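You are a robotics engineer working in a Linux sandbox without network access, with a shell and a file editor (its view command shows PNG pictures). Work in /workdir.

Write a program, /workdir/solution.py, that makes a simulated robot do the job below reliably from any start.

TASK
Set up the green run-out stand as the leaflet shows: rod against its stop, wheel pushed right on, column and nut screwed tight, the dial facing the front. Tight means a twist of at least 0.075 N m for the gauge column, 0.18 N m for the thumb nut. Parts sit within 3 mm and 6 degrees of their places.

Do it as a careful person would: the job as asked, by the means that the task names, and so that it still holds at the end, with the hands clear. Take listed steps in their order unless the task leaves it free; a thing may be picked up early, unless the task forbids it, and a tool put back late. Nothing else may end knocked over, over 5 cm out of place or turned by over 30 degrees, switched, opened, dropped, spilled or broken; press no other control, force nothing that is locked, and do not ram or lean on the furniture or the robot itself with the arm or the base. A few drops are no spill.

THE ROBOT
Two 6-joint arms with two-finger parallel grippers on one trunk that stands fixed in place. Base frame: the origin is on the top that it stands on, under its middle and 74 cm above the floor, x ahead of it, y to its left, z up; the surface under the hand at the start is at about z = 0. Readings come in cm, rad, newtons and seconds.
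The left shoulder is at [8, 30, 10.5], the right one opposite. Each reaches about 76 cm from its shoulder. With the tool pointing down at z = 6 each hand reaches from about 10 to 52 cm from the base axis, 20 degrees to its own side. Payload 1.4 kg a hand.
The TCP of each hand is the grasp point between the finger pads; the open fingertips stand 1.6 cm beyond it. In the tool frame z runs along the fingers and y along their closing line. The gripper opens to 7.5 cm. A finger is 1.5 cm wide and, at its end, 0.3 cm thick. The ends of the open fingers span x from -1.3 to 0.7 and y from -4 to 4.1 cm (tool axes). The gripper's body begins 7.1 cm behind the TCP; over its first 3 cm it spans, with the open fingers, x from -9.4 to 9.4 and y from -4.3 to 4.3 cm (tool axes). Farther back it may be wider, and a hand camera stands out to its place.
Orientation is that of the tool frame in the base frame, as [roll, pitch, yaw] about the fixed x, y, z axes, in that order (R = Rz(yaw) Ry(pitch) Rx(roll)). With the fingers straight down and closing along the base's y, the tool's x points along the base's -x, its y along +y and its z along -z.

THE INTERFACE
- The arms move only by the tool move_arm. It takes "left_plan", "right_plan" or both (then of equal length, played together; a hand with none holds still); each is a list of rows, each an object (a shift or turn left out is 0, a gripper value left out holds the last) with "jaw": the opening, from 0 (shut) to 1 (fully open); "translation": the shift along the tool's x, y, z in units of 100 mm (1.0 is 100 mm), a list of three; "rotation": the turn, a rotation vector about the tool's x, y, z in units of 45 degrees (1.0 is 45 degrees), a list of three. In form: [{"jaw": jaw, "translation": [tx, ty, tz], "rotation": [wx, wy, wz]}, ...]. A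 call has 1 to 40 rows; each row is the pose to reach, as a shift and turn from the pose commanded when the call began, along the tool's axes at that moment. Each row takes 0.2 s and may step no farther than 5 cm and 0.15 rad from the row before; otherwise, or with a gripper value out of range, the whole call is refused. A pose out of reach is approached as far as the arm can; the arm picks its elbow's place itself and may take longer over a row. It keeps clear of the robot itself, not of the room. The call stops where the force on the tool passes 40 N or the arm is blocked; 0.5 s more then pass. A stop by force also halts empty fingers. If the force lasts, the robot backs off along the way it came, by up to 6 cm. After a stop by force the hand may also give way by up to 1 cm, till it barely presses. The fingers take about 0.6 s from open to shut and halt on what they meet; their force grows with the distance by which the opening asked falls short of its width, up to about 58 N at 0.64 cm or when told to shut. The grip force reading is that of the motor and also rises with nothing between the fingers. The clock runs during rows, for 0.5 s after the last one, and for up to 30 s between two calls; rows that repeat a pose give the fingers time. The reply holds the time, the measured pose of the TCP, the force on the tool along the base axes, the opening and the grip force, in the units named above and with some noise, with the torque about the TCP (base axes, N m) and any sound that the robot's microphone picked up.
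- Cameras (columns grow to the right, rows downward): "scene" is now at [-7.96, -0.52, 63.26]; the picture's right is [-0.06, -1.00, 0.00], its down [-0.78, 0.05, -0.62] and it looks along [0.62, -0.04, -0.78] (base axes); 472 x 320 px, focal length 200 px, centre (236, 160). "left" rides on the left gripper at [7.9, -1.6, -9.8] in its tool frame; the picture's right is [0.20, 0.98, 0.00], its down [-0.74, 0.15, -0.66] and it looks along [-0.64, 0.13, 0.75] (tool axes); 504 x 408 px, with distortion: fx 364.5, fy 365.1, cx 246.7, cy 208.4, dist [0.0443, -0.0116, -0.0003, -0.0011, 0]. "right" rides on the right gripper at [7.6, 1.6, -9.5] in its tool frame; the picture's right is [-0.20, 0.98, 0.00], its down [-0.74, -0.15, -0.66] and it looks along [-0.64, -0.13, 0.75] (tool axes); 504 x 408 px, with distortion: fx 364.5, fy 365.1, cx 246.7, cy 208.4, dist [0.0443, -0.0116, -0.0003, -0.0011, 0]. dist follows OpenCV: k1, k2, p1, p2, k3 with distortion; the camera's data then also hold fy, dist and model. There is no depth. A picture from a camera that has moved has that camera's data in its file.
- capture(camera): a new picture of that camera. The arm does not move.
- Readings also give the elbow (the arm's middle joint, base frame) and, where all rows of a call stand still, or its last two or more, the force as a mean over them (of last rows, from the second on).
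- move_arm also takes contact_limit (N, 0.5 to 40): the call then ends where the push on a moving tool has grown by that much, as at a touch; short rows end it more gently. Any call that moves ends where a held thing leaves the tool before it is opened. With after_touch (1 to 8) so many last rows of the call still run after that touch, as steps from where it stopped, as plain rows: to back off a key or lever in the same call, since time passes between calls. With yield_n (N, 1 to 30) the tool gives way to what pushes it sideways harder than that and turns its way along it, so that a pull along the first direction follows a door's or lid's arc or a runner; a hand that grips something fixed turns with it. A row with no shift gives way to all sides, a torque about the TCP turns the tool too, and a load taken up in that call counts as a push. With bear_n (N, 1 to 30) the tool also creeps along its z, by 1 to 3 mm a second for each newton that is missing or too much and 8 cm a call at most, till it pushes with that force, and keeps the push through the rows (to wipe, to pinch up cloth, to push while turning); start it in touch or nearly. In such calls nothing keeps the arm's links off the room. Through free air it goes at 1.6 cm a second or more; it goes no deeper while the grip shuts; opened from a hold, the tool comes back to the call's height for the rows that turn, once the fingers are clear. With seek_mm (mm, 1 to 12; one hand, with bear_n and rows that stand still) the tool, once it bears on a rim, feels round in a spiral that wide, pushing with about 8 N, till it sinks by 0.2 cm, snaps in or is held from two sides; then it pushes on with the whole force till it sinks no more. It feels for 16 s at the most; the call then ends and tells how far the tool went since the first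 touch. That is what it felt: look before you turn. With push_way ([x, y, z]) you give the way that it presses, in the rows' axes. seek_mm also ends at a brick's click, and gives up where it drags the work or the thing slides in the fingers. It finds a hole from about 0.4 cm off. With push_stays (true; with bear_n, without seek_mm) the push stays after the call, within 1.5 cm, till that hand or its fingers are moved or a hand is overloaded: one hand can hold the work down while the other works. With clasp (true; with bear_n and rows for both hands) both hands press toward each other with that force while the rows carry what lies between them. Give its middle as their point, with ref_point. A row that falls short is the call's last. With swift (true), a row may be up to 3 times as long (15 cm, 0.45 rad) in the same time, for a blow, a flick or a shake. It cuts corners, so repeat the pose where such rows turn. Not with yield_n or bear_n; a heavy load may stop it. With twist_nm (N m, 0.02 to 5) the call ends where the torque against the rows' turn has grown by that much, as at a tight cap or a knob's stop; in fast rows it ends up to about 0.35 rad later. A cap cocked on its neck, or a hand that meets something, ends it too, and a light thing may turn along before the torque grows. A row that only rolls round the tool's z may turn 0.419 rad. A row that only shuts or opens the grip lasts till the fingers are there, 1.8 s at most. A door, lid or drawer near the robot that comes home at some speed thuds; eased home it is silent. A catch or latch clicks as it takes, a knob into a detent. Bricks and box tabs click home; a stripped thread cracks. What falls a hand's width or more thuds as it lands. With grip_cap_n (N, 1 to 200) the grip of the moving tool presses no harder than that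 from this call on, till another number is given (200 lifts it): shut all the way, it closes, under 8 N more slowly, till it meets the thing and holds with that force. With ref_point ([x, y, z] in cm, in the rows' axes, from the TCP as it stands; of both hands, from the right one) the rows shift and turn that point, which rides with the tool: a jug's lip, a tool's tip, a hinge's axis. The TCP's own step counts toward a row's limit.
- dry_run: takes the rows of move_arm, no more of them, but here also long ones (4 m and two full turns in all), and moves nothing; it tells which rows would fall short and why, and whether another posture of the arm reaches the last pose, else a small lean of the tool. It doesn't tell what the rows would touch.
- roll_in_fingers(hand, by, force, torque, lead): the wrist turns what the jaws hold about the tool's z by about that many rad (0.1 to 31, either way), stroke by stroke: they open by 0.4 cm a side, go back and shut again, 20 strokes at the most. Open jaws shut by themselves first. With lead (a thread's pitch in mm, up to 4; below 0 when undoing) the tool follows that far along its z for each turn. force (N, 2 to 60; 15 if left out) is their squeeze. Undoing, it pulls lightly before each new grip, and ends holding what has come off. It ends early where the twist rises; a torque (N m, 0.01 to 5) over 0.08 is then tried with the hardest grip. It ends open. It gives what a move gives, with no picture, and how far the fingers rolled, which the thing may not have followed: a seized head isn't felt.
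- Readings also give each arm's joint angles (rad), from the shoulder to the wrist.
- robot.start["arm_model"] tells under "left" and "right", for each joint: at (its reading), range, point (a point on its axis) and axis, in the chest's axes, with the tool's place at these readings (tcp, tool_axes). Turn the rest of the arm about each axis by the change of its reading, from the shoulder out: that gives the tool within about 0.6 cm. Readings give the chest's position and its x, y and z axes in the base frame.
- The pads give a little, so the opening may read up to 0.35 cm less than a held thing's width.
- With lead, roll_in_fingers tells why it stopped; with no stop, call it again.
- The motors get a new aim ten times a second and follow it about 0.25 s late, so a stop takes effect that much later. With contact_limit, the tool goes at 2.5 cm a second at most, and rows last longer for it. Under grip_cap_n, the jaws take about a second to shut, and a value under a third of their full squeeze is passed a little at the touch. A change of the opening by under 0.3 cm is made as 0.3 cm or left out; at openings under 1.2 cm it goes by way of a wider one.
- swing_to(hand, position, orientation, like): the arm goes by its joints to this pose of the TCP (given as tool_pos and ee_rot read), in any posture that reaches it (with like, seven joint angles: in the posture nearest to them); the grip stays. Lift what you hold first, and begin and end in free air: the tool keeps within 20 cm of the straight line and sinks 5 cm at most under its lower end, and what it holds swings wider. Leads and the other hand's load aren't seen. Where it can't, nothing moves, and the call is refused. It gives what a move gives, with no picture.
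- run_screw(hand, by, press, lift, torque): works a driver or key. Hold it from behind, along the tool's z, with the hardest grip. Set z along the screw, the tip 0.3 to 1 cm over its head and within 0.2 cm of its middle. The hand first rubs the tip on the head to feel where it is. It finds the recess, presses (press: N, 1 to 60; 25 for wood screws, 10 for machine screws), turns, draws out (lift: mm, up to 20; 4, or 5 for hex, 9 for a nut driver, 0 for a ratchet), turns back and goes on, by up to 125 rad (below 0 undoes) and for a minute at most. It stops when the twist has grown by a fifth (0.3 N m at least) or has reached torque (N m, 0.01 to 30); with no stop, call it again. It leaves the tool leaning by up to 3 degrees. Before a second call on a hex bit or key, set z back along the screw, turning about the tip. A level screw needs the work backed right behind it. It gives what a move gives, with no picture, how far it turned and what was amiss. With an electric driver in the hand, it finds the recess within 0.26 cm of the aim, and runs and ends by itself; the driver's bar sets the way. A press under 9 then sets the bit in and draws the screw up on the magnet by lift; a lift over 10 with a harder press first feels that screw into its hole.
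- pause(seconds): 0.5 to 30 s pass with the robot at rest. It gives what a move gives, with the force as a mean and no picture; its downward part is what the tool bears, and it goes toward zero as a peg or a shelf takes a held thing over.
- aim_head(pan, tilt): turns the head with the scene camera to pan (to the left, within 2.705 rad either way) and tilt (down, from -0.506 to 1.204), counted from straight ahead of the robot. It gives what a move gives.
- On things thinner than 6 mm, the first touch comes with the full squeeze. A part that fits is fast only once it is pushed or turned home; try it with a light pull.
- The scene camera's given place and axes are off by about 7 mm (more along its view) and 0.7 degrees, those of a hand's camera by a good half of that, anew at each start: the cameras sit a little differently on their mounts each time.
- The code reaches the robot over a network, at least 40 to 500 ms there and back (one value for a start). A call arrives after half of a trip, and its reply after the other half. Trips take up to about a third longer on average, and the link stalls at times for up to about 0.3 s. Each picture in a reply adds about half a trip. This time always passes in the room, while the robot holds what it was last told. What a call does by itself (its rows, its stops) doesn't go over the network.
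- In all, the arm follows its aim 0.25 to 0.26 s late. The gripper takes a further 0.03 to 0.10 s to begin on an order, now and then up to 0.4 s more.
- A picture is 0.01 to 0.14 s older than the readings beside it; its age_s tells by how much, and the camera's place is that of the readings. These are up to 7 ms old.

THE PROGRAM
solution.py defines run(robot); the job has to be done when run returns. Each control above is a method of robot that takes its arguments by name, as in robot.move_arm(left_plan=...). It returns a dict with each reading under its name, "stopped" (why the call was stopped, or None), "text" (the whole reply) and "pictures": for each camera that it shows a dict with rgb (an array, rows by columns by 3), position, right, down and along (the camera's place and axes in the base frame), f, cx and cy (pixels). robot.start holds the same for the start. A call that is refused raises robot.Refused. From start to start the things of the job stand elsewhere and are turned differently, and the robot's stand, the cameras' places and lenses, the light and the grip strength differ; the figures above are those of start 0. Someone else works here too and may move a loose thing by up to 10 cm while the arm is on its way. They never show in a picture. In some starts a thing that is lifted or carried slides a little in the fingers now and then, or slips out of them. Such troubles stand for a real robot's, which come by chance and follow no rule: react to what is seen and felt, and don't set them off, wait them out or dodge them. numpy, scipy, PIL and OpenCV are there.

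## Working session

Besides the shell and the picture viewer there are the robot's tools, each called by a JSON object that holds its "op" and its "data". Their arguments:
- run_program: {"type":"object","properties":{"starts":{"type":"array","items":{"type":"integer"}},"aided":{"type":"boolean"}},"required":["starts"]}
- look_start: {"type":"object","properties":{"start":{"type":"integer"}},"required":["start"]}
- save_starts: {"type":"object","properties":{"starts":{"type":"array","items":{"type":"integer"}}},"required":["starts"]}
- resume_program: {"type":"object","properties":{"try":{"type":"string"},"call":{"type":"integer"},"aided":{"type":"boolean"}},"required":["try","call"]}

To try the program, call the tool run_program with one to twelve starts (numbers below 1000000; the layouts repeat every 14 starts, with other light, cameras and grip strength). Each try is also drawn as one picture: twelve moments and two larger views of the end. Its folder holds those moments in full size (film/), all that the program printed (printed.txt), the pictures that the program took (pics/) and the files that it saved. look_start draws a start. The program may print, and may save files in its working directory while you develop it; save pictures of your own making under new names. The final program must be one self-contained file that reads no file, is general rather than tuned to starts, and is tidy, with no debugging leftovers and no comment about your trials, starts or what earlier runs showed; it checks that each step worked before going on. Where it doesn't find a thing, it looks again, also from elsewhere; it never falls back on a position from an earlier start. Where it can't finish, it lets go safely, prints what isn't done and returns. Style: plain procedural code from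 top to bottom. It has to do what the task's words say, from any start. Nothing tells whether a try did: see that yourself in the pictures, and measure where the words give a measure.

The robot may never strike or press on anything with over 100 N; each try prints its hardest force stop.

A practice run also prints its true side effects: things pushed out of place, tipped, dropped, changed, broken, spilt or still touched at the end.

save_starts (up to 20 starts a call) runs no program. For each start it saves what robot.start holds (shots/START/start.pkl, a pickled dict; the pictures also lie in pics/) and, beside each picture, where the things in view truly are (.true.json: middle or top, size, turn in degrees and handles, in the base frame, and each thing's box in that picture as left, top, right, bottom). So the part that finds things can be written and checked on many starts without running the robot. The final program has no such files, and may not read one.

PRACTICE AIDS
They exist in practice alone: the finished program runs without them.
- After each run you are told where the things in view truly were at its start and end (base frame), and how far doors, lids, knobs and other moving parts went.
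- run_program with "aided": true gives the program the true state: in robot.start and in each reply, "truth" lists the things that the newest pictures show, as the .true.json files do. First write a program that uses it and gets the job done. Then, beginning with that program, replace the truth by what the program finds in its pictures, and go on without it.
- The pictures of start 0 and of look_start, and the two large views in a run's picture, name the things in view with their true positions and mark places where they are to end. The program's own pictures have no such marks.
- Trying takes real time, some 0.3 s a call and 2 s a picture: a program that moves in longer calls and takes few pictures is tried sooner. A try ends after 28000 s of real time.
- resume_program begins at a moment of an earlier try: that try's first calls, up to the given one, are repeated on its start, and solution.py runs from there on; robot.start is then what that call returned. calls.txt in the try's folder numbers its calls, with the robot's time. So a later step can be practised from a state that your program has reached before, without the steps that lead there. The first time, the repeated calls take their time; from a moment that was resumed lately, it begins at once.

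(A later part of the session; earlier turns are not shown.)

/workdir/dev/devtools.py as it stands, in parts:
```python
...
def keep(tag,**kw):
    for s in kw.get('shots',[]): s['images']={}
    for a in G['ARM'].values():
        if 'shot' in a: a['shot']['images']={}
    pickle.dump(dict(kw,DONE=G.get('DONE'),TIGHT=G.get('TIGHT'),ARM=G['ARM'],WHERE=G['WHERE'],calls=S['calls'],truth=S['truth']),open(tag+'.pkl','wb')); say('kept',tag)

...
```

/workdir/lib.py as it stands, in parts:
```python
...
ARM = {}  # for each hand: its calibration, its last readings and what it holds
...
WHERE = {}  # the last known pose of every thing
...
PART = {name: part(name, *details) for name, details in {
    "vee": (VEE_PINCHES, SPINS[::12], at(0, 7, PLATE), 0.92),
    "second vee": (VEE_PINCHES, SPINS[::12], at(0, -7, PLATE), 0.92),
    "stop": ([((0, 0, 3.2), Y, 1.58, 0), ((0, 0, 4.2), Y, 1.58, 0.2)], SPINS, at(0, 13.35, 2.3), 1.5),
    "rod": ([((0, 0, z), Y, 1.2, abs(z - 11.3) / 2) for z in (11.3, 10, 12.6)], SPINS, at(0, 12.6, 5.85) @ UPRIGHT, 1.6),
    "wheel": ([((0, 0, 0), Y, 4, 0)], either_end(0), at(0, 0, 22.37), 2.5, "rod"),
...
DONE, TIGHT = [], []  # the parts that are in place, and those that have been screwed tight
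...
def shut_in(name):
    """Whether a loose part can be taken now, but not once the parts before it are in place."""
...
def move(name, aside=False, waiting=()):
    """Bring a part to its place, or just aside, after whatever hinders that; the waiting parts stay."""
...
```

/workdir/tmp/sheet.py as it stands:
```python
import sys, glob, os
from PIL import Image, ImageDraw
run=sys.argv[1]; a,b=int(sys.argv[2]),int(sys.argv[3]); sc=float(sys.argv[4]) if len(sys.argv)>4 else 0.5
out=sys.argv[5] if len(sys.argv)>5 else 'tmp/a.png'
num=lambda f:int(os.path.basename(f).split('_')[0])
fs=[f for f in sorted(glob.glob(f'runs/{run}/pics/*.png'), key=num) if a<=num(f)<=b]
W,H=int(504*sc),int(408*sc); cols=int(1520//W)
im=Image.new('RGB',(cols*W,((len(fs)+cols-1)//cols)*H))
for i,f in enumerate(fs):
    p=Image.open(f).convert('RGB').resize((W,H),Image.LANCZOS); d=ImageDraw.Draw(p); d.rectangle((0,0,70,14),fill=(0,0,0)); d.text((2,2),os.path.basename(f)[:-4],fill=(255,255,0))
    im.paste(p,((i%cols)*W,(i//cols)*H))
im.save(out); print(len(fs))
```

View /workdir/tmp/a.png

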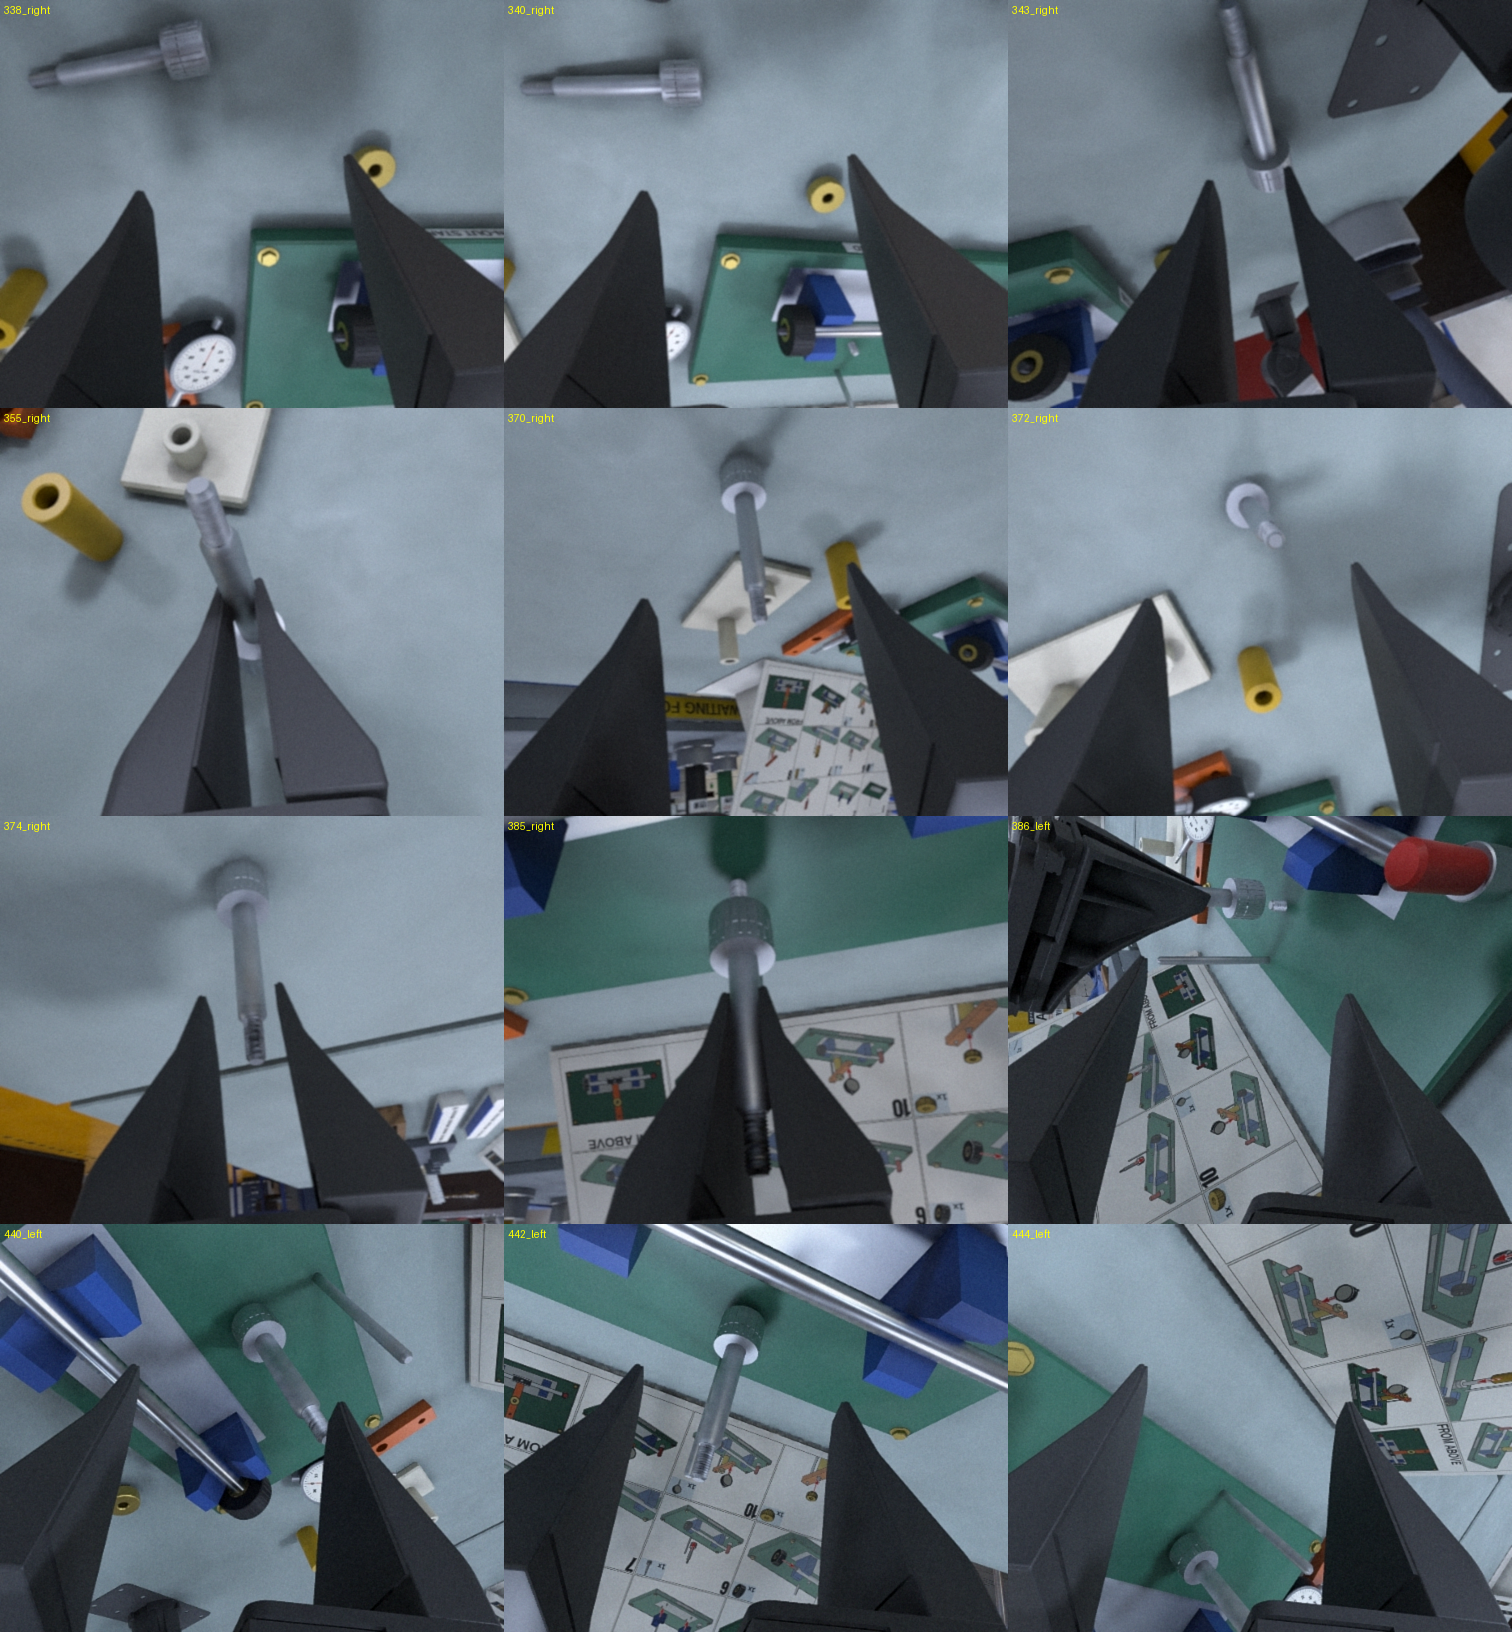

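```bash
cd /workdir && python tmp/sheet.py 051_start105 440 565 0.375 tmp/a.png; python tmp/sheet.py 051_start105 685 850 0.375 tmp/b.png; cat runs/051_start105/pics/440_left.json; ls runs/051_start105/pics | grep -v "png$\|[tl][a-z]*t.json" | head; cat src/s7_find.py
```

```text
55
54
{"position": [34.75, 14.04, 21.31], "right": [0.8608, -0.3839, 0.3342], "down": [-0.4956, -0.4825, 0.7222], "along": [-0.116, -0.7872, -0.6057], "f": 364.5, "cx": 246.7, "cy": 208.4, "fy": 365.1, "dist": [0.0443, -0.0116, -0.0003, -0.0011, 0], "model": "radial", "age_s": 0.076}000_right.json
000_scene.json
016_right.json
018_right.json
021_right.json
078_right.json
082_right.json
084_right.json
087_right.json
089_right.json
# ---------------------------------------------------------------- finding things

def uncovered(shot, without, border):
    """A small image that is 1 where a shot looks at the table past the robot and all known things but some."""
    height, width = shot["rgb"].shape[:2]
    v, u = grid(np.arange(3, height, 6), np.arange(3, width, 6)).T
    ways = np.c_[(u - shot["cx"]) / shot["f"], (v - shot["cy"]) / shot["fy"], 1 + 0 * u] @ shot["camera"][:3, :3].T
    eye = shot["camera"][:3, 3]
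    free = ~hidden(screens(shot, without), eye, eye + ways * (eye[2] / np.maximum(-ways[:, 2:], 0.2)))
    return cv2.erode(free.reshape(-1, len(range(3, width, 6))).astype(np.float32), np.ones((2 * border + 1,) * 2))


def candidates(name, shots, near, reach):
    """The likeliest places, within reach of a place, of a thing's middle: where all views show its colour."""
    thing = KIND[name]
    xs, ys = (np.arange(max(centre - reach, -limit), min(centre + reach, limit), 0.6)
              for centre, limit in zip(near, (42, 60)))
    heights = np.unique([round(apply(rest, thing["middle"])[2] + base) for rest in thing["rests"] for base in (0, 2)])
    points = grid(heights, xs, ys)[:, [1, 2, 0]].reshape(-1, len(ys), 3).astype(np.float32)
    colourless = thing["colour"] == "clutter"
    supports = () if thing["colour"] in ("clutter", "pale", "green") else ("stand", "cradle", "board", "arm")
    votes, voters = np.zeros((2,) + points.shape[:2], np.float32)
    for shot in shots:
        local = apply(inv(shot["camera"]).astype(np.float32), points)
        pixels = project(shot, local)
        bare = sample(uncovered(shot, ("unknown", name, *supports), 2 if colourless else 1), (pixels - 3) / 6)
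        weight = bare * framed(shot, local) * np.minimum(35 / length(local), 1) ** 3
        votes += weight * sample(coloured(shot, thing["colour"]), pixels)
        voters += weight
    size = {"cradle": 4, "board": 4, "dial": 2, "wheel": 2}.get(name, 1)
    covered = cv2.GaussianBlur(1.0 * (voters > 0), (0, 0), 8 * size) + 0.01
    surround = cv2.GaussianBlur(votes / (voters + 0.01), (0, 0), 8 * size) / covered
    heat = votes / (voters + 0.4) * (gaps(furniture((name, "unknown")), points, 0) > (1 if colourless else -0.3))
    heat = (cv2.GaussianBlur(heat, (0, 0), size) * (1 - 1.8 * surround)).reshape(len(heights), -1)
    points = points.reshape(len(heights), -1, 3)[heat.argmax(0), np.arange(heat.shape[1])]
    heat = heat.max(0)
    DEV.S["heat"] = heat.reshape(len(xs), -1), voters[:len(xs)]  #dev
    while heat.max() > 0.08:
        best = points[heat.argmax()]
        DEV.say("  candidate", name, best, heat.max())  #dev
        yield best
        heat = heat * (length((points - best)[:, :2]) > 6 * thing["step"])


def best_views(name, shots, points, most):
    """The few shots that show some points best and from different sides, each with the solids in its way."""
    offers = []
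    for shot in shots:
        way = shot["camera"][:3, 3] - points.mean(0)
        if framed(shot, apply(inv(shot["camera"]), points)).mean() > 0.3 and length(way) < 70:
            bodies = screens(shot, (name, "unknown"))
            offers.append([in_sight(shot, points, bodies).mean() ** 2 / (length(way) + 10), unit(way), shot, bodies])
    views = []
    while offers and len(views) < most:
        offers.sort(key=lambda offer: offer[0])
        worth, way, shot, bodies = offers.pop()
        if worth < 0.001:
            break
        views.append((shot, bodies))
        for offer in offers:
            offer[0] *= min(0.5 + length(offer[1] - way), 1)
    return views


def match(name, views, poses, blur):
    """How well a thing's edges match some views, at each of many poses close to the first."""
    form = KIND[name]["form"]
    scores, counts = zip(*[agreement(shot, form, inv(shot["camera"]) @ poses, bodies, blur) for shot, bodies in views])
    return np.dot(counts, scores) / (sum(counts) + 0.15 * len(form["points"]))


def likeness(name, views, pose, summed=False):
    """How well a thing at a pose explains some views by its edges and colours: on average, or summed over the edges."""
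    thing, scores, counts, matches = KIND[name], [], [], []
    for shot, bodies in views:
        local = inv(shot["camera"]) @ pose
        score, count = agreement(shot, thing["form"], at(*grid([0, -0.07, 0.07], [0, -0.07, 0.07]).T) @ local, bodies)
        scores.append(score.max())
        counts.append(count)
        for colour, points, way in thing["skin"]:
            seen = in_sight(shot, apply(pose, points), bodies) & ((inv(local)[:3, 3] - points) @ way >= 0)
            matches += list(sample(coloured(shot, colour), project(shot, apply(local, points))[None])[0, seen])
    edge = np.dot(scores, counts)
    edge = edge - 0.15 * sum(counts) if summed else edge / (sum(counts) + 0.15 * len(thing["form"]["points"]))
    hull = apply(pose, thing["hull"])
    edge *= 1 - np.clip(-0.6 - hull[:, 2].min(), 0, 2) / 4 - np.clip(-0.3 - gaps(STAND_OUTLINE, hull, 0).min(), 0, 0.5)
    return edge * min(1, 0.2 + (np.mean(matches) if matches else 0.8))


def refine(name, views, pose, spread=0.4, level=False):
    """Fit a resting thing's pose to some views: first by trying many small moves, then on the nearest edges.

    With level, its height and its lean stay as they are.
    """
    thing = KIND[name]
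    give = np.array([1, thing["wobble"], thing["wobble"]]) * (1e-4 if level else 1)
    points = apply(pose, thing["hull"])
    centre = at(*points.mean(0))
    along = np.linalg.svd(points[:, :2] - centre[:2, 3], full_matrices=False)[2][0]
    radius = length(points[:, :2] - centre[:2, 3]).max()
    for size, blur in ((spread, 2), (0.2, 1), (0.08, 1)):
        steps = RANDOM.normal(0, size, (500, 6)) * (1, 1, *give * (0.3, 1, 1), min(1 / radius, 0.3))
        steps[:250] *= 0.2
        steps[:250, :2] += np.outer(RANDOM.uniform(-1, 1, 250), along) * size * radius * (not level)
        steps[0] = 0
        poses = centre @ twist(steps) @ inv(centre) @ pose
        pose = poses[(match(name, views, poses, blur) - (0.15 if level else 0.01) * length(steps[:, :3])).argmax()]

    def moved(x):
        return centre @ twist(x) @ inv(centre) @ pose

    terms = [(shot, thing["form"], lambda x, seen=inv(shot["camera"]): seen @ moved(x), bodies)
             for shot, bodies in views]
    shift = 0.04 if level else 0.3
    reaches = (5, 3, 2) if thing["wobble"] > 0.1 else (3, 2)
    return moved(fit(terms, [shift, shift, *give * (0.2, 1, 1), 0.1], reaches)[0])


def guesses(name, views, place):
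    """The poses of a thing with its middle near a place whose edges match best, lying in any of its ways."""
    thing, found = KIND[name], []
    step = thing["step"]
    beside = gaps(furniture((name, "unknown")), place[None] * (1, 1, 0) + Z, 0)[0] < 2
    raised = name == "dial" or (beside and name not in FIXTURES)
    cells = step * np.array([0, -1, 1, -2, 2, -3, 3, -4, 4])
    shifts = at(*grid(cells, cells, [2.2, 1.1, 0] if raised else [0]).T)
    for rest in thing["rests"]:
        rest = at(*-apply(rest, thing["middle"])[:2]) @ rest
        yaws = around(int(2 * np.pi * np.percentile(length(apply(rest, thing["hull"])[:, :2]), 70) / (1.6 * step)))
        if length(apply(rest, thing["hull"]).std(0)[:2] @ [[1], [-1]]) < 0.03 and abs(rest[2, 2]) > 0.99:
            yaws = yaws[:1]
        for yaw in yaws[np.cos(yaws) > (0.9 if name == "leaflet" else -2)]:
            poses = shifts @ at(*place[:2]) @ turn(Z, yaw) @ rest
            scores = match(name, views, poses, round(5 * step))
            found.append((scores.max(), poses[scores.argmax()]))
    return [pose for _, pose in sorted(found, key=lambda each: -each[0])[:4]]


def identify(name, shots, poses, spread=0.4):
    """The best fit of a thing from some rough poses, and its likeness."""
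    thing = KIND[name]
    views = best_views(name, shots, apply(poses[0], thing["hull"][::len(thing["hull"]) // 40 + 1]), 5)
    if not views:
        return 0, poses[0]
    poses = [refine(name, views, pose, spread) for pose in poses]
    pose = max(poses, key=lambda pose: likeness(name, views, pose))
    for _ in range(2 if len(thing["twins"]) else 0):
        twins = sorted(pose @ np.array(thing["twins"]), key=lambda twin: -likeness(name, views, twin, True))[:2]
        rivals = [pose] + [refine(name, views, twin) for twin in twins]
        pose = max(rivals, key=lambda pose: likeness(name, views, pose, True))
    return likeness(name, views, pose), pose


def detect(name, shots, near=(0, 0), reach=100, most=8):
    """The best match of a thing in some shots, and its likeness."""
    holder, seat = HOMES.get(name, (None, None))
    best = identify(name, shots, [WHERE[holder] @ seat]) if holder in WHERE else (0, None)
    for _, place in zip(range(most), candidates(name, shots, near, reach)):
        if best[0] > KIND[name]["sure"]:
            break
        views = best_views(name, shots, place + 1.5 * BALL_SIDES * (1, 1, 0.3) + 0.5 * Z, 4)
        if views:
            found = identify(name, shots, guesses(name, views, place))
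            DEV.say("   match", found[0], untwist(found[1]))  #dev
            best = max(best, found, key=lambda each: each[0])
    return best
```

View /workdir/tmp/a.png

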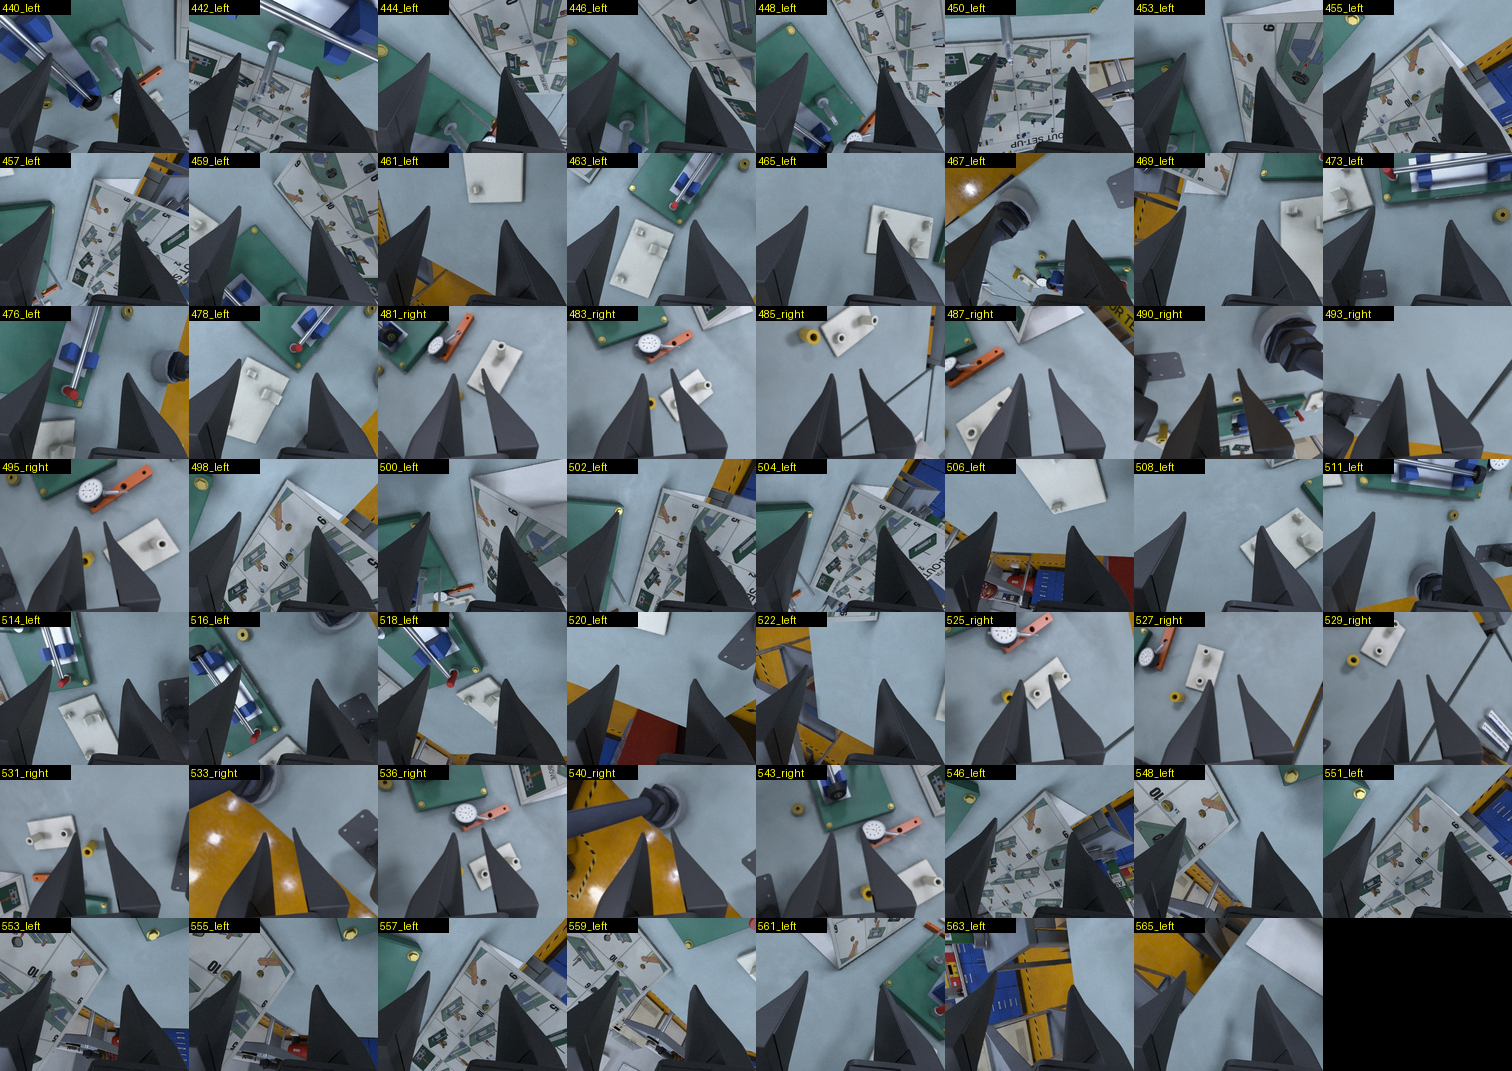

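View /workdir/tmp/b.png

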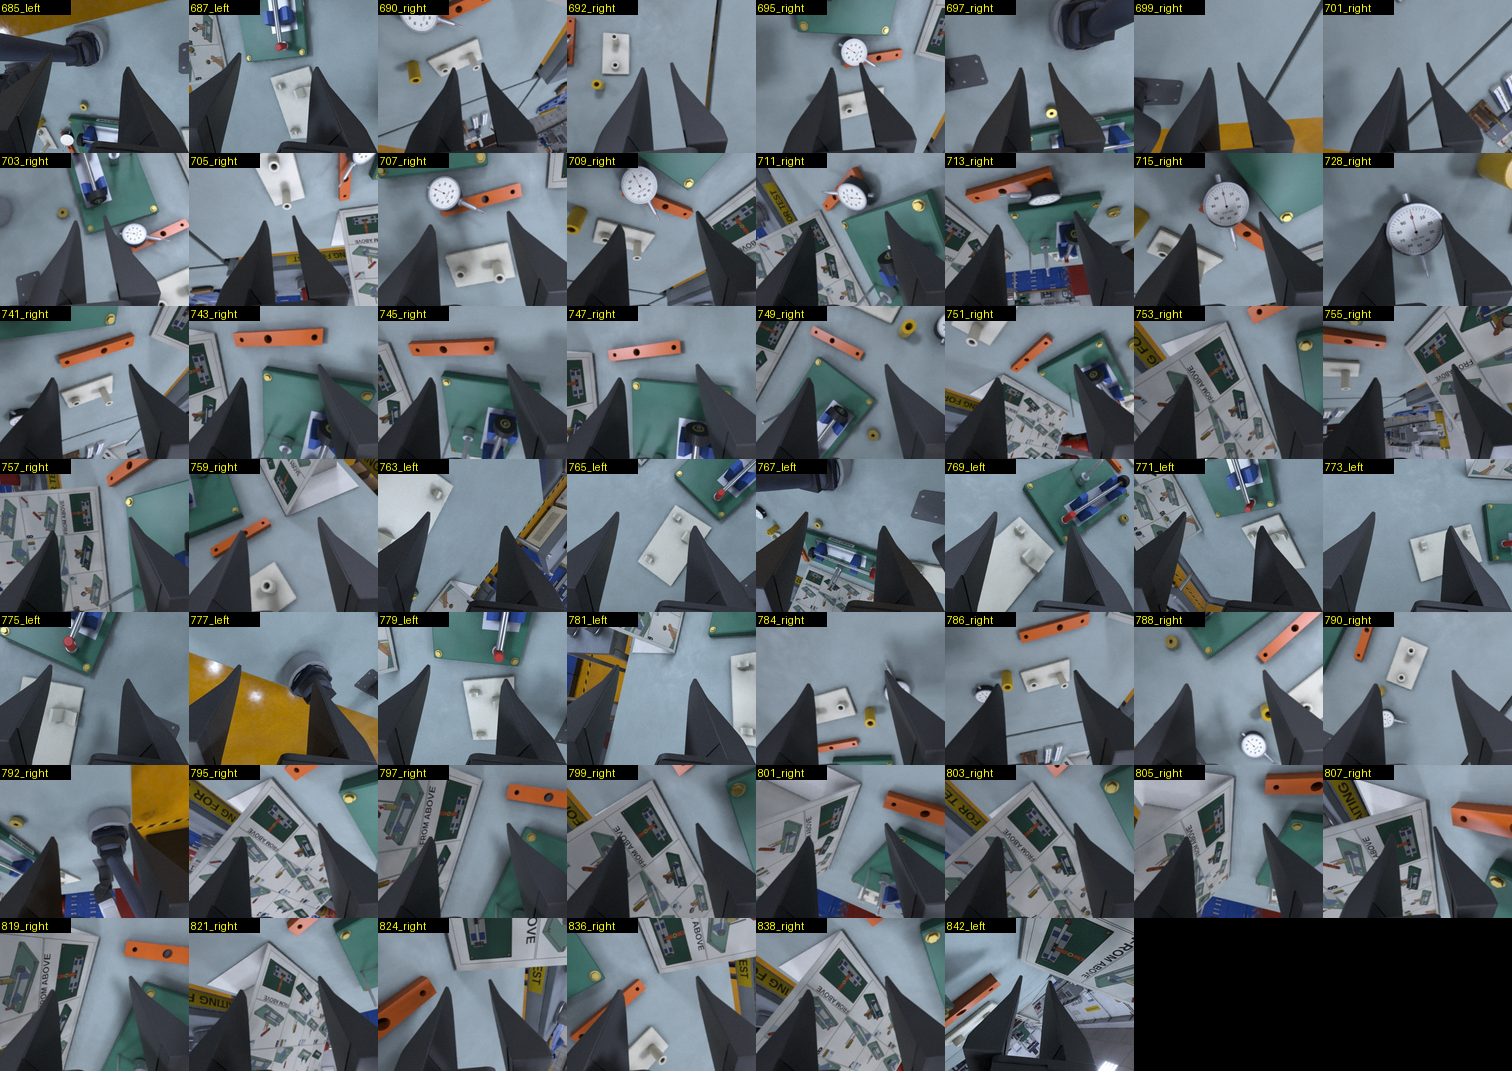

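```bash
cd /workdir && cat build.py; ls dev tmp/*.py tmp/*.sh; cat dev/dev.py 2>/dev/null | head -120; cat dev/main_s.py; cat tmp/ov.sh tmp/lg.sh
```

```text
import glob,sys,re
files=sorted(glob.glob('/workdir/src/s*.py'))
for a in sys.argv[1:]:
    if a.endswith('.py'): files.append(a)
src=''.join(open(f).read() for f in files)
if 'final' in sys.argv:
    src=''.join(l for l in src.splitlines(True) if not l.rstrip().endswith('#dev'))
    assert 'DEV' not in src
else:
    src=src.replace('import cv2\n','import sys; sys.path.insert(0,"/workdir/dev"); import devtools as DEV\nimport cv2\n',1)
out='/workdir/lib.py' if 'lib' in sys.argv else '/workdir/solution.py'
open(out,'w').write(src); compile(src,'solution.py','exec'); print(len(src.splitlines()),'lines')
if 'lib' not in sys.argv and 'final' not in sys.argv: open('/workdir/lib.py','w').write(src)
tmp/cl.py
tmp/crop.py
tmp/dv.py
tmp/e1.py
tmp/e2.py
tmp/e3.py
tmp/e4.py
tmp/e5.py
tmp/eq.py
tmp/final_9of10.py
tmp/final_a.py
tmp/fing.py
tmp/fing2.py
tmp/fo.py
tmp/last.py
tmp/leaf.py
tmp/lg.sh
tmp/mm.py
tmp/mont.py
tmp/nr.py
tmp/ov.py
tmp/ov.sh
tmp/p.py
tmp/sh.py
tmp/sheet.py
tmp/sm.py
tmp/sub.py
tmp/t.py
tmp/t1.py
tmp/t2.py
tmp/t30.py
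tmp/t30b.py
tmp/t31.py

dev:
__pycache__
ba.py
col.py
col2.py
col3.py
data.py
det.py
devtools.py
dials.py
dialv.py
err3.py
err4.py
err5.py
errmodel.py
errmodel2.py
errs.py
fin.py
fingba.py
fk1.py
fk2.py
fk3.py
fk4.py
fv.py
guard.py
guard2.py
harness.py
kin.py
main_close.py
main_k.py
main_k2.py
main_r.py
main_s.py
main_x1.py
main_x2.py
main_x3.py
main_x4.py
main_x5.py
main_x6.py
main_x7.py
main_x8.py
main_x9.py
mc.py
mc2.py
mc3.py
ms.py
ms2.py
msv.py
mv.py
nut2.py
nutba.py
nutv.py
parts0.py
pl.py
sc.py
standba.py
state.py
t.py
t2.py
tight.py
trackall.py
truestand.py
tw.py
vis.py


def run(robot):
    import pickle
    robot = DEV.start(robot, globals()); LINK['robot'] = robot
    r, n, todo = open('/workdir/tmp/resume.txt').read().split('\n', 2)
    s, W, A, D = pickle.load(open(f'/workdir/runs/{r}/shots/{int(n):04d}.pkl', 'rb'))
    s['images'] = {}; s.pop('colours', 0); ARM.update(A); WHERE.update(W); DONE[:] = D; DEV.S['calls'] = int(n)
    TIGHT[:] = [k for k in D if PART[k]['screwed']]
    for a in ARM.values(): a.update(shot=s, views=[])
    try:
        exec(todo, dict(globals(), robot=robot))
        print("ok", DONE)
    except Trouble as trouble:
        print(trouble)
    for hand in SIDE:
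        let_go(hand); park(hand)
#!/bin/bash
W=${W:-150} /workdir/tmp/lg.sh $1 ${2:-0} ${3:-9999} ' mv \|candidate\|match\|\] stand \|calibrated\|sweep\|anchor\|\] lower\|\] turn\|\] measure\|\] press\|in place?\|kept\|let go\|mount\|spot' | tail -n +5 | uniq
#!/bin/bash
# lg.sh run from to [keep-pattern]
f=$(ls -d /workdir/runs/$1* | head -1); tail -4 $f/printed.txt
awk -v a=${2:-0} -v b=${3:-99999} '{n=substr($1,2)+0} n>=a && n<=b' $f/log.txt | grep -v "${4:- mv \|candidate\|match\|\] stand \|calibrated\|sweep\|anchor}" | sed 's/np.float64//g; s/\(\.[0-9][0-9][0-9]\)[0-9]*/\1/g; s/ cpu[0-9]*//; s/  */ /g' | cut -c1-${W:-170}
```

```bash
cd /workdir && cat src/s3_parts.py
```

```text
# ---------------------------------------------------------------- the things

PLATE = 2.2
DOWEL = [(0.29, PLATE), (0.29, PLATE + 0.8), (0.17, PLATE + 0.92)]
BOLT_HEAD = np.r_[circle(0.6, PLATE, 6), circle(0.6, 2.8, 6)]
STAND_OUTLINE = join(slab(4, 9, 16.5, PLATE, 0.2),
                     *[line((3.4 * a, 10 * b, PLATE), (3.4 * b, -10 * a, PLATE), 0.4)
                       for a in (1, -1) for b in (1, -1)])
STAND = join(STAND_OUTLINE,
             *[lathe(DOWEL, at(x, y), (1,)) for x in (-1.7, 1.7) for y in (-7, 7)],
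             lathe([(1.02, PLATE), (1.02, PLATE + 1.53)], at(0, 13.35), (0,)),
             lathe([(0.36, PLATE), (0.36, PLATE + 1.12), (0.26, PLATE + 1.22)], at(7, 0), (1,)),
             lathe([(0.29, PLATE), (0.29, PLATE + 8.9), (0.17, PLATE + 9.1)], at(11.6, 0), (1,)),
             *[join(ring(0.73, 2.25, at(x, y)), shape(hulls=[BOLT_HEAD], pose=at(x, y)))
               for x in (-3.9, 11.9) for y in (-15.4, 15.4)])
MAST = lathe([(5.8, 0), (5.8, 5), (4.2, 9), (4.2, 60)])
ARM_PLATE = join(box(-4, 4, -10.5, 10.5, 0, 0.3), box(-3, 3, -3, 3, 0, 6))
FEET = join(*[box(-4, 4, -10.5, 10.5, 0, 6, foot(hand)) for hand in SIDE])  # as the robot's own guard takes them
BEHIND_STAND = box(16, 45, -45, 45, 0, 28)  # kept clear until the leaflet has been found
UPRIGHT = turn(X, np.pi / 2)  # stands a drawing in x and y up into x and z
FLIP = turn(X, np.pi)


def vee(half, top, mouth, apex, thick, pose=SAME, bottom=0.0):
    corners = [(half, bottom), (half, top), (mouth, top), (0, apex), (-mouth, top), (-half, top), (-half, bottom)]
    return prism(corners, -thick / 2, thick / 2, pose @ UPRIGHT, pieces=([0, 1, 2, 3, 6], [0, 3, 4, 5, 6]))


def frame_lines(y0, y1, v0, v1):
    """A rectangle on the leaflet's sloping face."""
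    corners = apply(turn(Y, 0.524), [(0, y0, v0), (0, y1, v0), (0, y1, v1), (0, y0, v1)])
    return join(*[line(corners[i - 1], corners[i], 0.8) for i in range(4)])


def kind(form, colour, middle, skin, rests, step=0.3, twins=(), wobble=0.03, sure=0.5):
    """What is known of a kind of thing.

    Its colour is strongest at middle. The skin lists a colour, points that have it and the way they face.
    Rests are the ways it can lie, step is how finely it is searched for, twins are poses that look alike,
    wobble is how far it may lean, and sure is the likeness that leaves no doubt.
    """
    points = np.concatenate([edges(form, 100 * eye)[0] for eye in np.eye(3) + 0.01])
    hull = points[np.unique((points / 0.5).round(), axis=0, return_index=True)[1]]
    rests = [at(0, 0, -apply(rest, points)[:, 2].min()) @ rest for rest in rests]
    return {"form": form, "hull": hull, "colour": colour, "middle": np.array(middle, float), "skin": skin,
            "rests": rests, "step": step, "twins": twins, "wobble": wobble, "sure": sure}


FACE = turn(Y, -np.pi / 2)  # from the dial's frame to one whose z leaves its face
PLUNGER = [(0.15, -7.45), (0.15, -5.9), (0.39, -5.7), (0.39, -3.2), (0.7, -3.2), (0.7, -2.55)]
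VEE = kind(vee(2.8, 4.6, 1.8, 2.8, 2.6), "blue", (0, 0, 2),
           [("blue", grid([-2, -1, 1, 2], [-0.7, 0.7], [0.8, 2.4]), 0 * Z)],
           [SAME, UPRIGHT, turn(Y, np.pi / 2), FLIP], twins=[at(0, 0, 4.6) @ FLIP])
KIND = {
    "stand": {"form": STAND},
    "unknown": {"form": BEHIND_STAND},
    "leaflet": kind(join(shape(hulls=[[(x, y, z) for x, z in ((0.2, 0), (15.4, 26.3), (19.3, 0)) for y in (-21, 21)]]),
                         frame_lines(-21, 21, 0.3, 30.3), frame_lines(-19.7, -10.5, 2.2, 7.2),
                         frame_lines(-10.1, 10.1, 1.05, 27.3), frame_lines(-20.2, 20.2, 9.75, 18.55)),
                    "green", (2.35, -15.1, 4.07),
                    [("green", apply(turn(Y, 0.524), grid([0], [-11.5, -13, -17, -18.5], [5.5, 6.5])), 0 * Z)],
                    [SAME], step=0.6, wobble=0.005),
    "cradle": kind(join(slab(0, 6, 10, 1, 0.2), vee(2.4, 3.3, 1.9, 1.4, 2.4, at(-3.2, -4), 1),
                        *[vee(1.03, 3.15, 0.85, 2.3, 1.2, at(3.5, y), 1) for y in (-7, 7)]),
                   "pale", (0, 0, 1), [("pale", grid([-4, 0], [0, 4, 8], [1]), 0 * Z)], [SAME], step=0.7,
                   twins=[turn(Z, np.pi)], wobble=0.005, sure=0.32),
    "board": kind(join(slab(0, 6.5, 4, 1, 0.2), lathe([(1.05, 1), (1.05, 2.6)], at(-4, 0)), ring(0.6, 2.6, at(-4, 0)),
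                       lathe([(0.95, 1), (0.95, 5.6)], at(3.5, 0)), ring(0.45, 5.6, at(3.5, 0))),
                  "pale", (0, 0, 1), [("pale", grid([-5, 0, 5], [-2.7, 2.7], [1]), 0 * Z)], [SAME], step=0.5,
                  twins=[turn(Z, np.pi)], wobble=0.005),
    "vee": VEE,
    "second vee": VEE,
    "stop": kind(lathe([(0.49, 0), (0.49, 1.5), (0.79, 1.5), (0.79, 4.9), (0.63, 5.1)]), "red", (0, 0, 3.3),
                 [("red", grid([0], [0], [2, 2.6, 3.2, 3.8, 4.4]), 0 * Z)], [SAME, FLIP, UPRIGHT]),
    "rod": kind(lathe([(0.6, 0), (0.6, 21.5), (0.4, 21.5), (0.4, 23.8), (0.2, 24)], smooth=(3,)), "black", (0, 0, 22.8),
                [("black", grid([0], [0], [22, 22.5, 23, 23.5]), 0 * Z)],
                [UPRIGHT], step=0.4, twins=[at(0, 0, 24) @ FLIP], wobble=0.005),
    "wheel": kind(join(lathe([(2, -0.9), (2, 0.9)]), *[ring(radius, z) for radius in (0.52, 0.9) for z in (-0.9, 0.9)]),
                  "black", (0, 0, 0), [("black", circle(1.5, 0, 10), 0 * Z)], [UPRIGHT, SAME]),
    "column": kind(join(lathe([(1.3, 0), (1.3, 2.18), (0.6, 2.18), (0.6, 8.2), (0.38, 8.33), (0.38, 10.2)]),
                        ring(0.4, 0)),
                   "clutter", (0, 0, 1.5), [], [SAME, turn(X, 1.685)], step=0.35, sure=0.42),
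    "sleeve": kind(join(lathe([(1.28, 0), (1.28, 5)]), ring(0.63, 0), ring(0.63, 5)), "yellow", (0, 0, 2.5),
                   [("yellow", np.r_[circle(0.9, 1, 5), circle(0.9, 4, 5)], 0 * Z)], [SAME, UPRIGHT]),
    "arm": kind(join(box(-8.1, 6, -1.1, 1.1, 0, 1.4, step=0.45),
                     *[ring(radius, z, at(x, 0)) for z in (0, 1.4)
                       for x, radius in ((-7, 0.42), (0, 0.63), (4.6, 0.34))]),
                "orange", (-1.05, 0, 0.7), [("orange", grid([-7.8, -5, -3, 2, 3.5, 5.5], [-0.6, 0.6], [0.7]), 0 * Z)],
                [SAME, UPRIGHT], step=0.4, twins=[at(-2.1, 0) @ turn(Z, np.pi)], wobble=0.012),
    "nut": kind(join(lathe([(0.87, 0), (0.87, 0.53), (1.39, 0.53), (1.39, 1.57)]), ring(0.48, 0), ring(0.48, 1.57)),
                "yellow", (0, 0, 1.05), [("yellow", circle(0.95, 1.05, 8), 0 * Z)], [SAME, FLIP, UPRIGHT],
                twins=[at(0, 0, 1.57) @ FLIP]),
    "dial": kind(join(lathe([(2.43, -1), (2.6, -0.83), (2.6, 0.88)], FACE), ring(2.66, 1.02, FACE),
                      lathe([(0.28, 2.6), (0.28, 3.4)], smooth=(0,)), lathe(PLUNGER, smooth=(0, 1))),
                 "black", (0, 0, 0), [(colour, apply(FACE, circle(1.5, z, 8)), -z * X)
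                                      for colour, z in (("black", -1), ("plain", -1), ("printed", 1))],
                 [FACE, inv(FACE), turn(X, 1.23), turn(X, -1.23)],
                 twins=np.r_[turn(X, around(48)), turn(X, around(48)) @ turn(Z, np.pi)], wobble=0.3),
}
FIXTURES = ("leaflet", "cradle", "board")
HOMES = {"rod": ("cradle", at(3.5, 12, 3.2) @ UPRIGHT), "wheel": ("cradle", at(-3.2, -4, 4.2) @ UPRIGHT)}
WHERE = {}  # the last known pose of every thing
```

```bash
cd /workdir && cat dev/devtools.py dev/state.py; cat > dev/main_u.py <<'EOF'


def assemble():
    for name in PART:
        if name in WHERE and name not in DONE and shut_in(name):
            try:
                move(name, True)
            except Trouble as trouble:
                print(f"Going on, though {trouble}.")
    for name in list(PART)[:6]:
        if name not in DONE:
            move(name)
            for arm in ARM.values():
                arm["failed"] = []
            DEV.keep(name)  #dev
PATIENCE = 1500
EOF
python build.py dev/main_u.py; python -c "
import lib; print(list(lib.PART))"
```

```text
import sys, os, pickle, time, numpy as np, cv2
np.set_printoptions(precision=3,suppress=True,linewidth=200)
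G={}; S=dict(calls=0,t=0,pics=0,truth={},log=None)
SHORT={'dowelled vee block':'vee','end stop':'stop','test rod':'rod','turning wheel':'wheel','height sleeve':'sleeve','gauge arm':'arm','dial gauge':'dial','gauge column':'column','thumb nut':'nut','cradle board':'cradle','gauge board':'board','leaflet':'leaflet'}
def base(ARM):
    l,r=(ARM[h]['foot'][:3,3] for h in ('left','right')); y=l-r; y[2]=0; y/=np.linalg.norm(y); x=np.cross(y,[0,0,1]); B=np.eye(4); B[:3,0]=x; B[:3,1]=y; B[:2,3]=((l+r)/2-6*x)[:2]; return B
def true_box(t,B):
    a=np.radians(t['yaw']); M=np.eye(4); M[:2,:2]=[[np.cos(a),-np.sin(a)],[np.sin(a),np.cos(a)]]; M[:3,3]=t['centre']; return B@M
def say(*a):
    print(f"[{S['calls']} {S['t']:.0f}s cpu{time.process_time():.0f}]",*[round(float(x),3) if isinstance(x,(float,np.floating)) else x for x in a],file=S['log'] or sys.stdout,flush=True)
class Proxy:
    def __init__(s,r): s._r=r; s.start=r.start; s.Refused=r.Refused; note(r.start)
    def __getattr__(s,k):
        f=getattr(s._r,k)
        def call(**kw):
            r=f(**kw); S['calls']+=1; note(r); return r
        return call
def note(r):
    S['t']=r.get('time',S['t']); S['reply']={k:v for k,v in r.items() if k!='pictures'}
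    vees=[]
    for t in r.get('truth') or []:
        k=SHORT.get(t['name'],t['name'])
        if k=='vee': vees.append(t)
        else: S['truth'][k]=t
    d=lambda t,k: np.linalg.norm(np.subtract(t['centre'],S['truth'][k]['centre'])) if k in S['truth'] else 8
    if len(vees)==2: S['truth']['vee'],S['truth']['vee2']=vees
    elif vees: S['truth'][min(('vee','vee2'),key=lambda k:d(vees[0],k))]=vees[0]
    if r.get('truth'): S['now']=r['truth']
def start(robot,g):
    G.update(g); S['log']=open('log.txt','w'); return Proxy(robot)
def shot(s):
    S['pics']+=1; s['n']=S['calls']; s['truth']=S.get('now')
    os.makedirs('shots',exist_ok=True)
    pickle.dump(({k:v for k,v in s.items() if k!='images'},dict(G['WHERE']),slim(),list(G.get('DONE',[]))),open(f"shots/{S['calls']:04d}.pkl",'wb'))
def slim(): return {h:{k:v for k,v in a.items() if k not in('views','shot')} for h,a in G['ARM'].items()}
def moved(h,path,r):
    A=G['ARM'][h]; t=G['tool'](h); m=G['untwist'](G['inv'](t)@G['tool_at'](h,path[-1])); extra=[l for l in r['text'].split('\n') if not l.startswith(('time','left_','right_','chest','head','left joints','right joints'))]
    say(' mv',h[0],len(path),t[:3,3].round(2),'lag',(t[:3,:3]@m[:3]).round(2),(t[:3,:3]@m[3:]),'F',A['force'],'T',A['torque'],'w',A['opening'],r[h+'_gripper_force'],r['stopped'] or '',*extra)
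def keep(tag,**kw):
    for s in kw.get('shots',[]): s['images']={}
    for a in G['ARM'].values():
        if 'shot' in a: a['shot']['images']={}
    pickle.dump(dict(kw,DONE=G.get('DONE'),TIGHT=G.get('TIGHT'),ARM=G['ARM'],WHERE=G['WHERE'],calls=S['calls'],truth=S['truth']),open(tag+'.pkl','wb')); say('kept',tag)

def load(path):
    D=pickle.load(open('/workdir/runs/'+path+'.pkl','rb')); G['ARM'].update(D['ARM']); [a.setdefault(k,[]) for k in ('booked','failed') for a in G['ARM'].values()]; [G['set_errors'](h,a['errors']) for h,a in G['ARM'].items()]; G['WHERE'].clear(); G['WHERE'].update(D['WHERE']); S['calls']=D['calls']; G['DONE'][:]=D.get('DONE') or []; G['TIGHT'][:]=D.get('TIGHT') or []; [a.setdefault('close',bool(a['holds'])) for a in G['ARM'].values()]; [G['ARM'][s['hand']].setdefault('shot',s) for s in D.get('shots',[])]; S['truth']=dict(D['truth'],**S['truth']); tables(path); return D
def tables(path):
    import glob
    first=[pickle.load(open(f,'rb'))[0] for f in sorted(glob.glob('/workdir/runs/'+path.split('/')[0]+'/shots/*.pkl'))[:6]]
    for h,a in G['ARM'].items():
        if 'table' not in a: a['table']=G['table_colour']([x for x in first if x['hand']==h])
import sys,pickle,glob,numpy as np
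sys.path.insert(0,'/workdir'); sys.path.insert(0,'/workdir/dev'); import lib as S, devtools as DEV
from lib import *
DEV.G.update(vars(S))
def rundir(r): return glob.glob(f'/workdir/runs/{r}*')[0]
def state(r,n,done=None):
    """restore the state at a shot; gives the shot with its camera from the joints"""
    d=pickle.load(open(f'{rundir(r)}/shots/{n:04d}.pkl','rb')); s,W,A=d[:3]; s['images']={}; ARM.update(A); WHERE.clear(); WHERE.update(W)
    for a in ARM.values(): a['shot']=s; a.setdefault('views',[]); a.setdefault('failed',[])
    s.pop('colours',0)
    if 'table' not in ARM['left']:
        first=[pickle.load(open(f,'rb'))[0] for f in sorted(glob.glob(rundir(r)+'/shots/*.pkl'))[:6]]
        for h,a in ARM.items(): a['table']=table_colour([x for x in first if x['hand']==h])
    DONE[:]=d[3] if len(d)>3 else list(PART)[:done or 0]
    return s
2207 lines
['vee', 'second vee', 'stop', 'rod', 'wheel', 'column', 'sleeve', 'arm', 'nut', 'dial']
```

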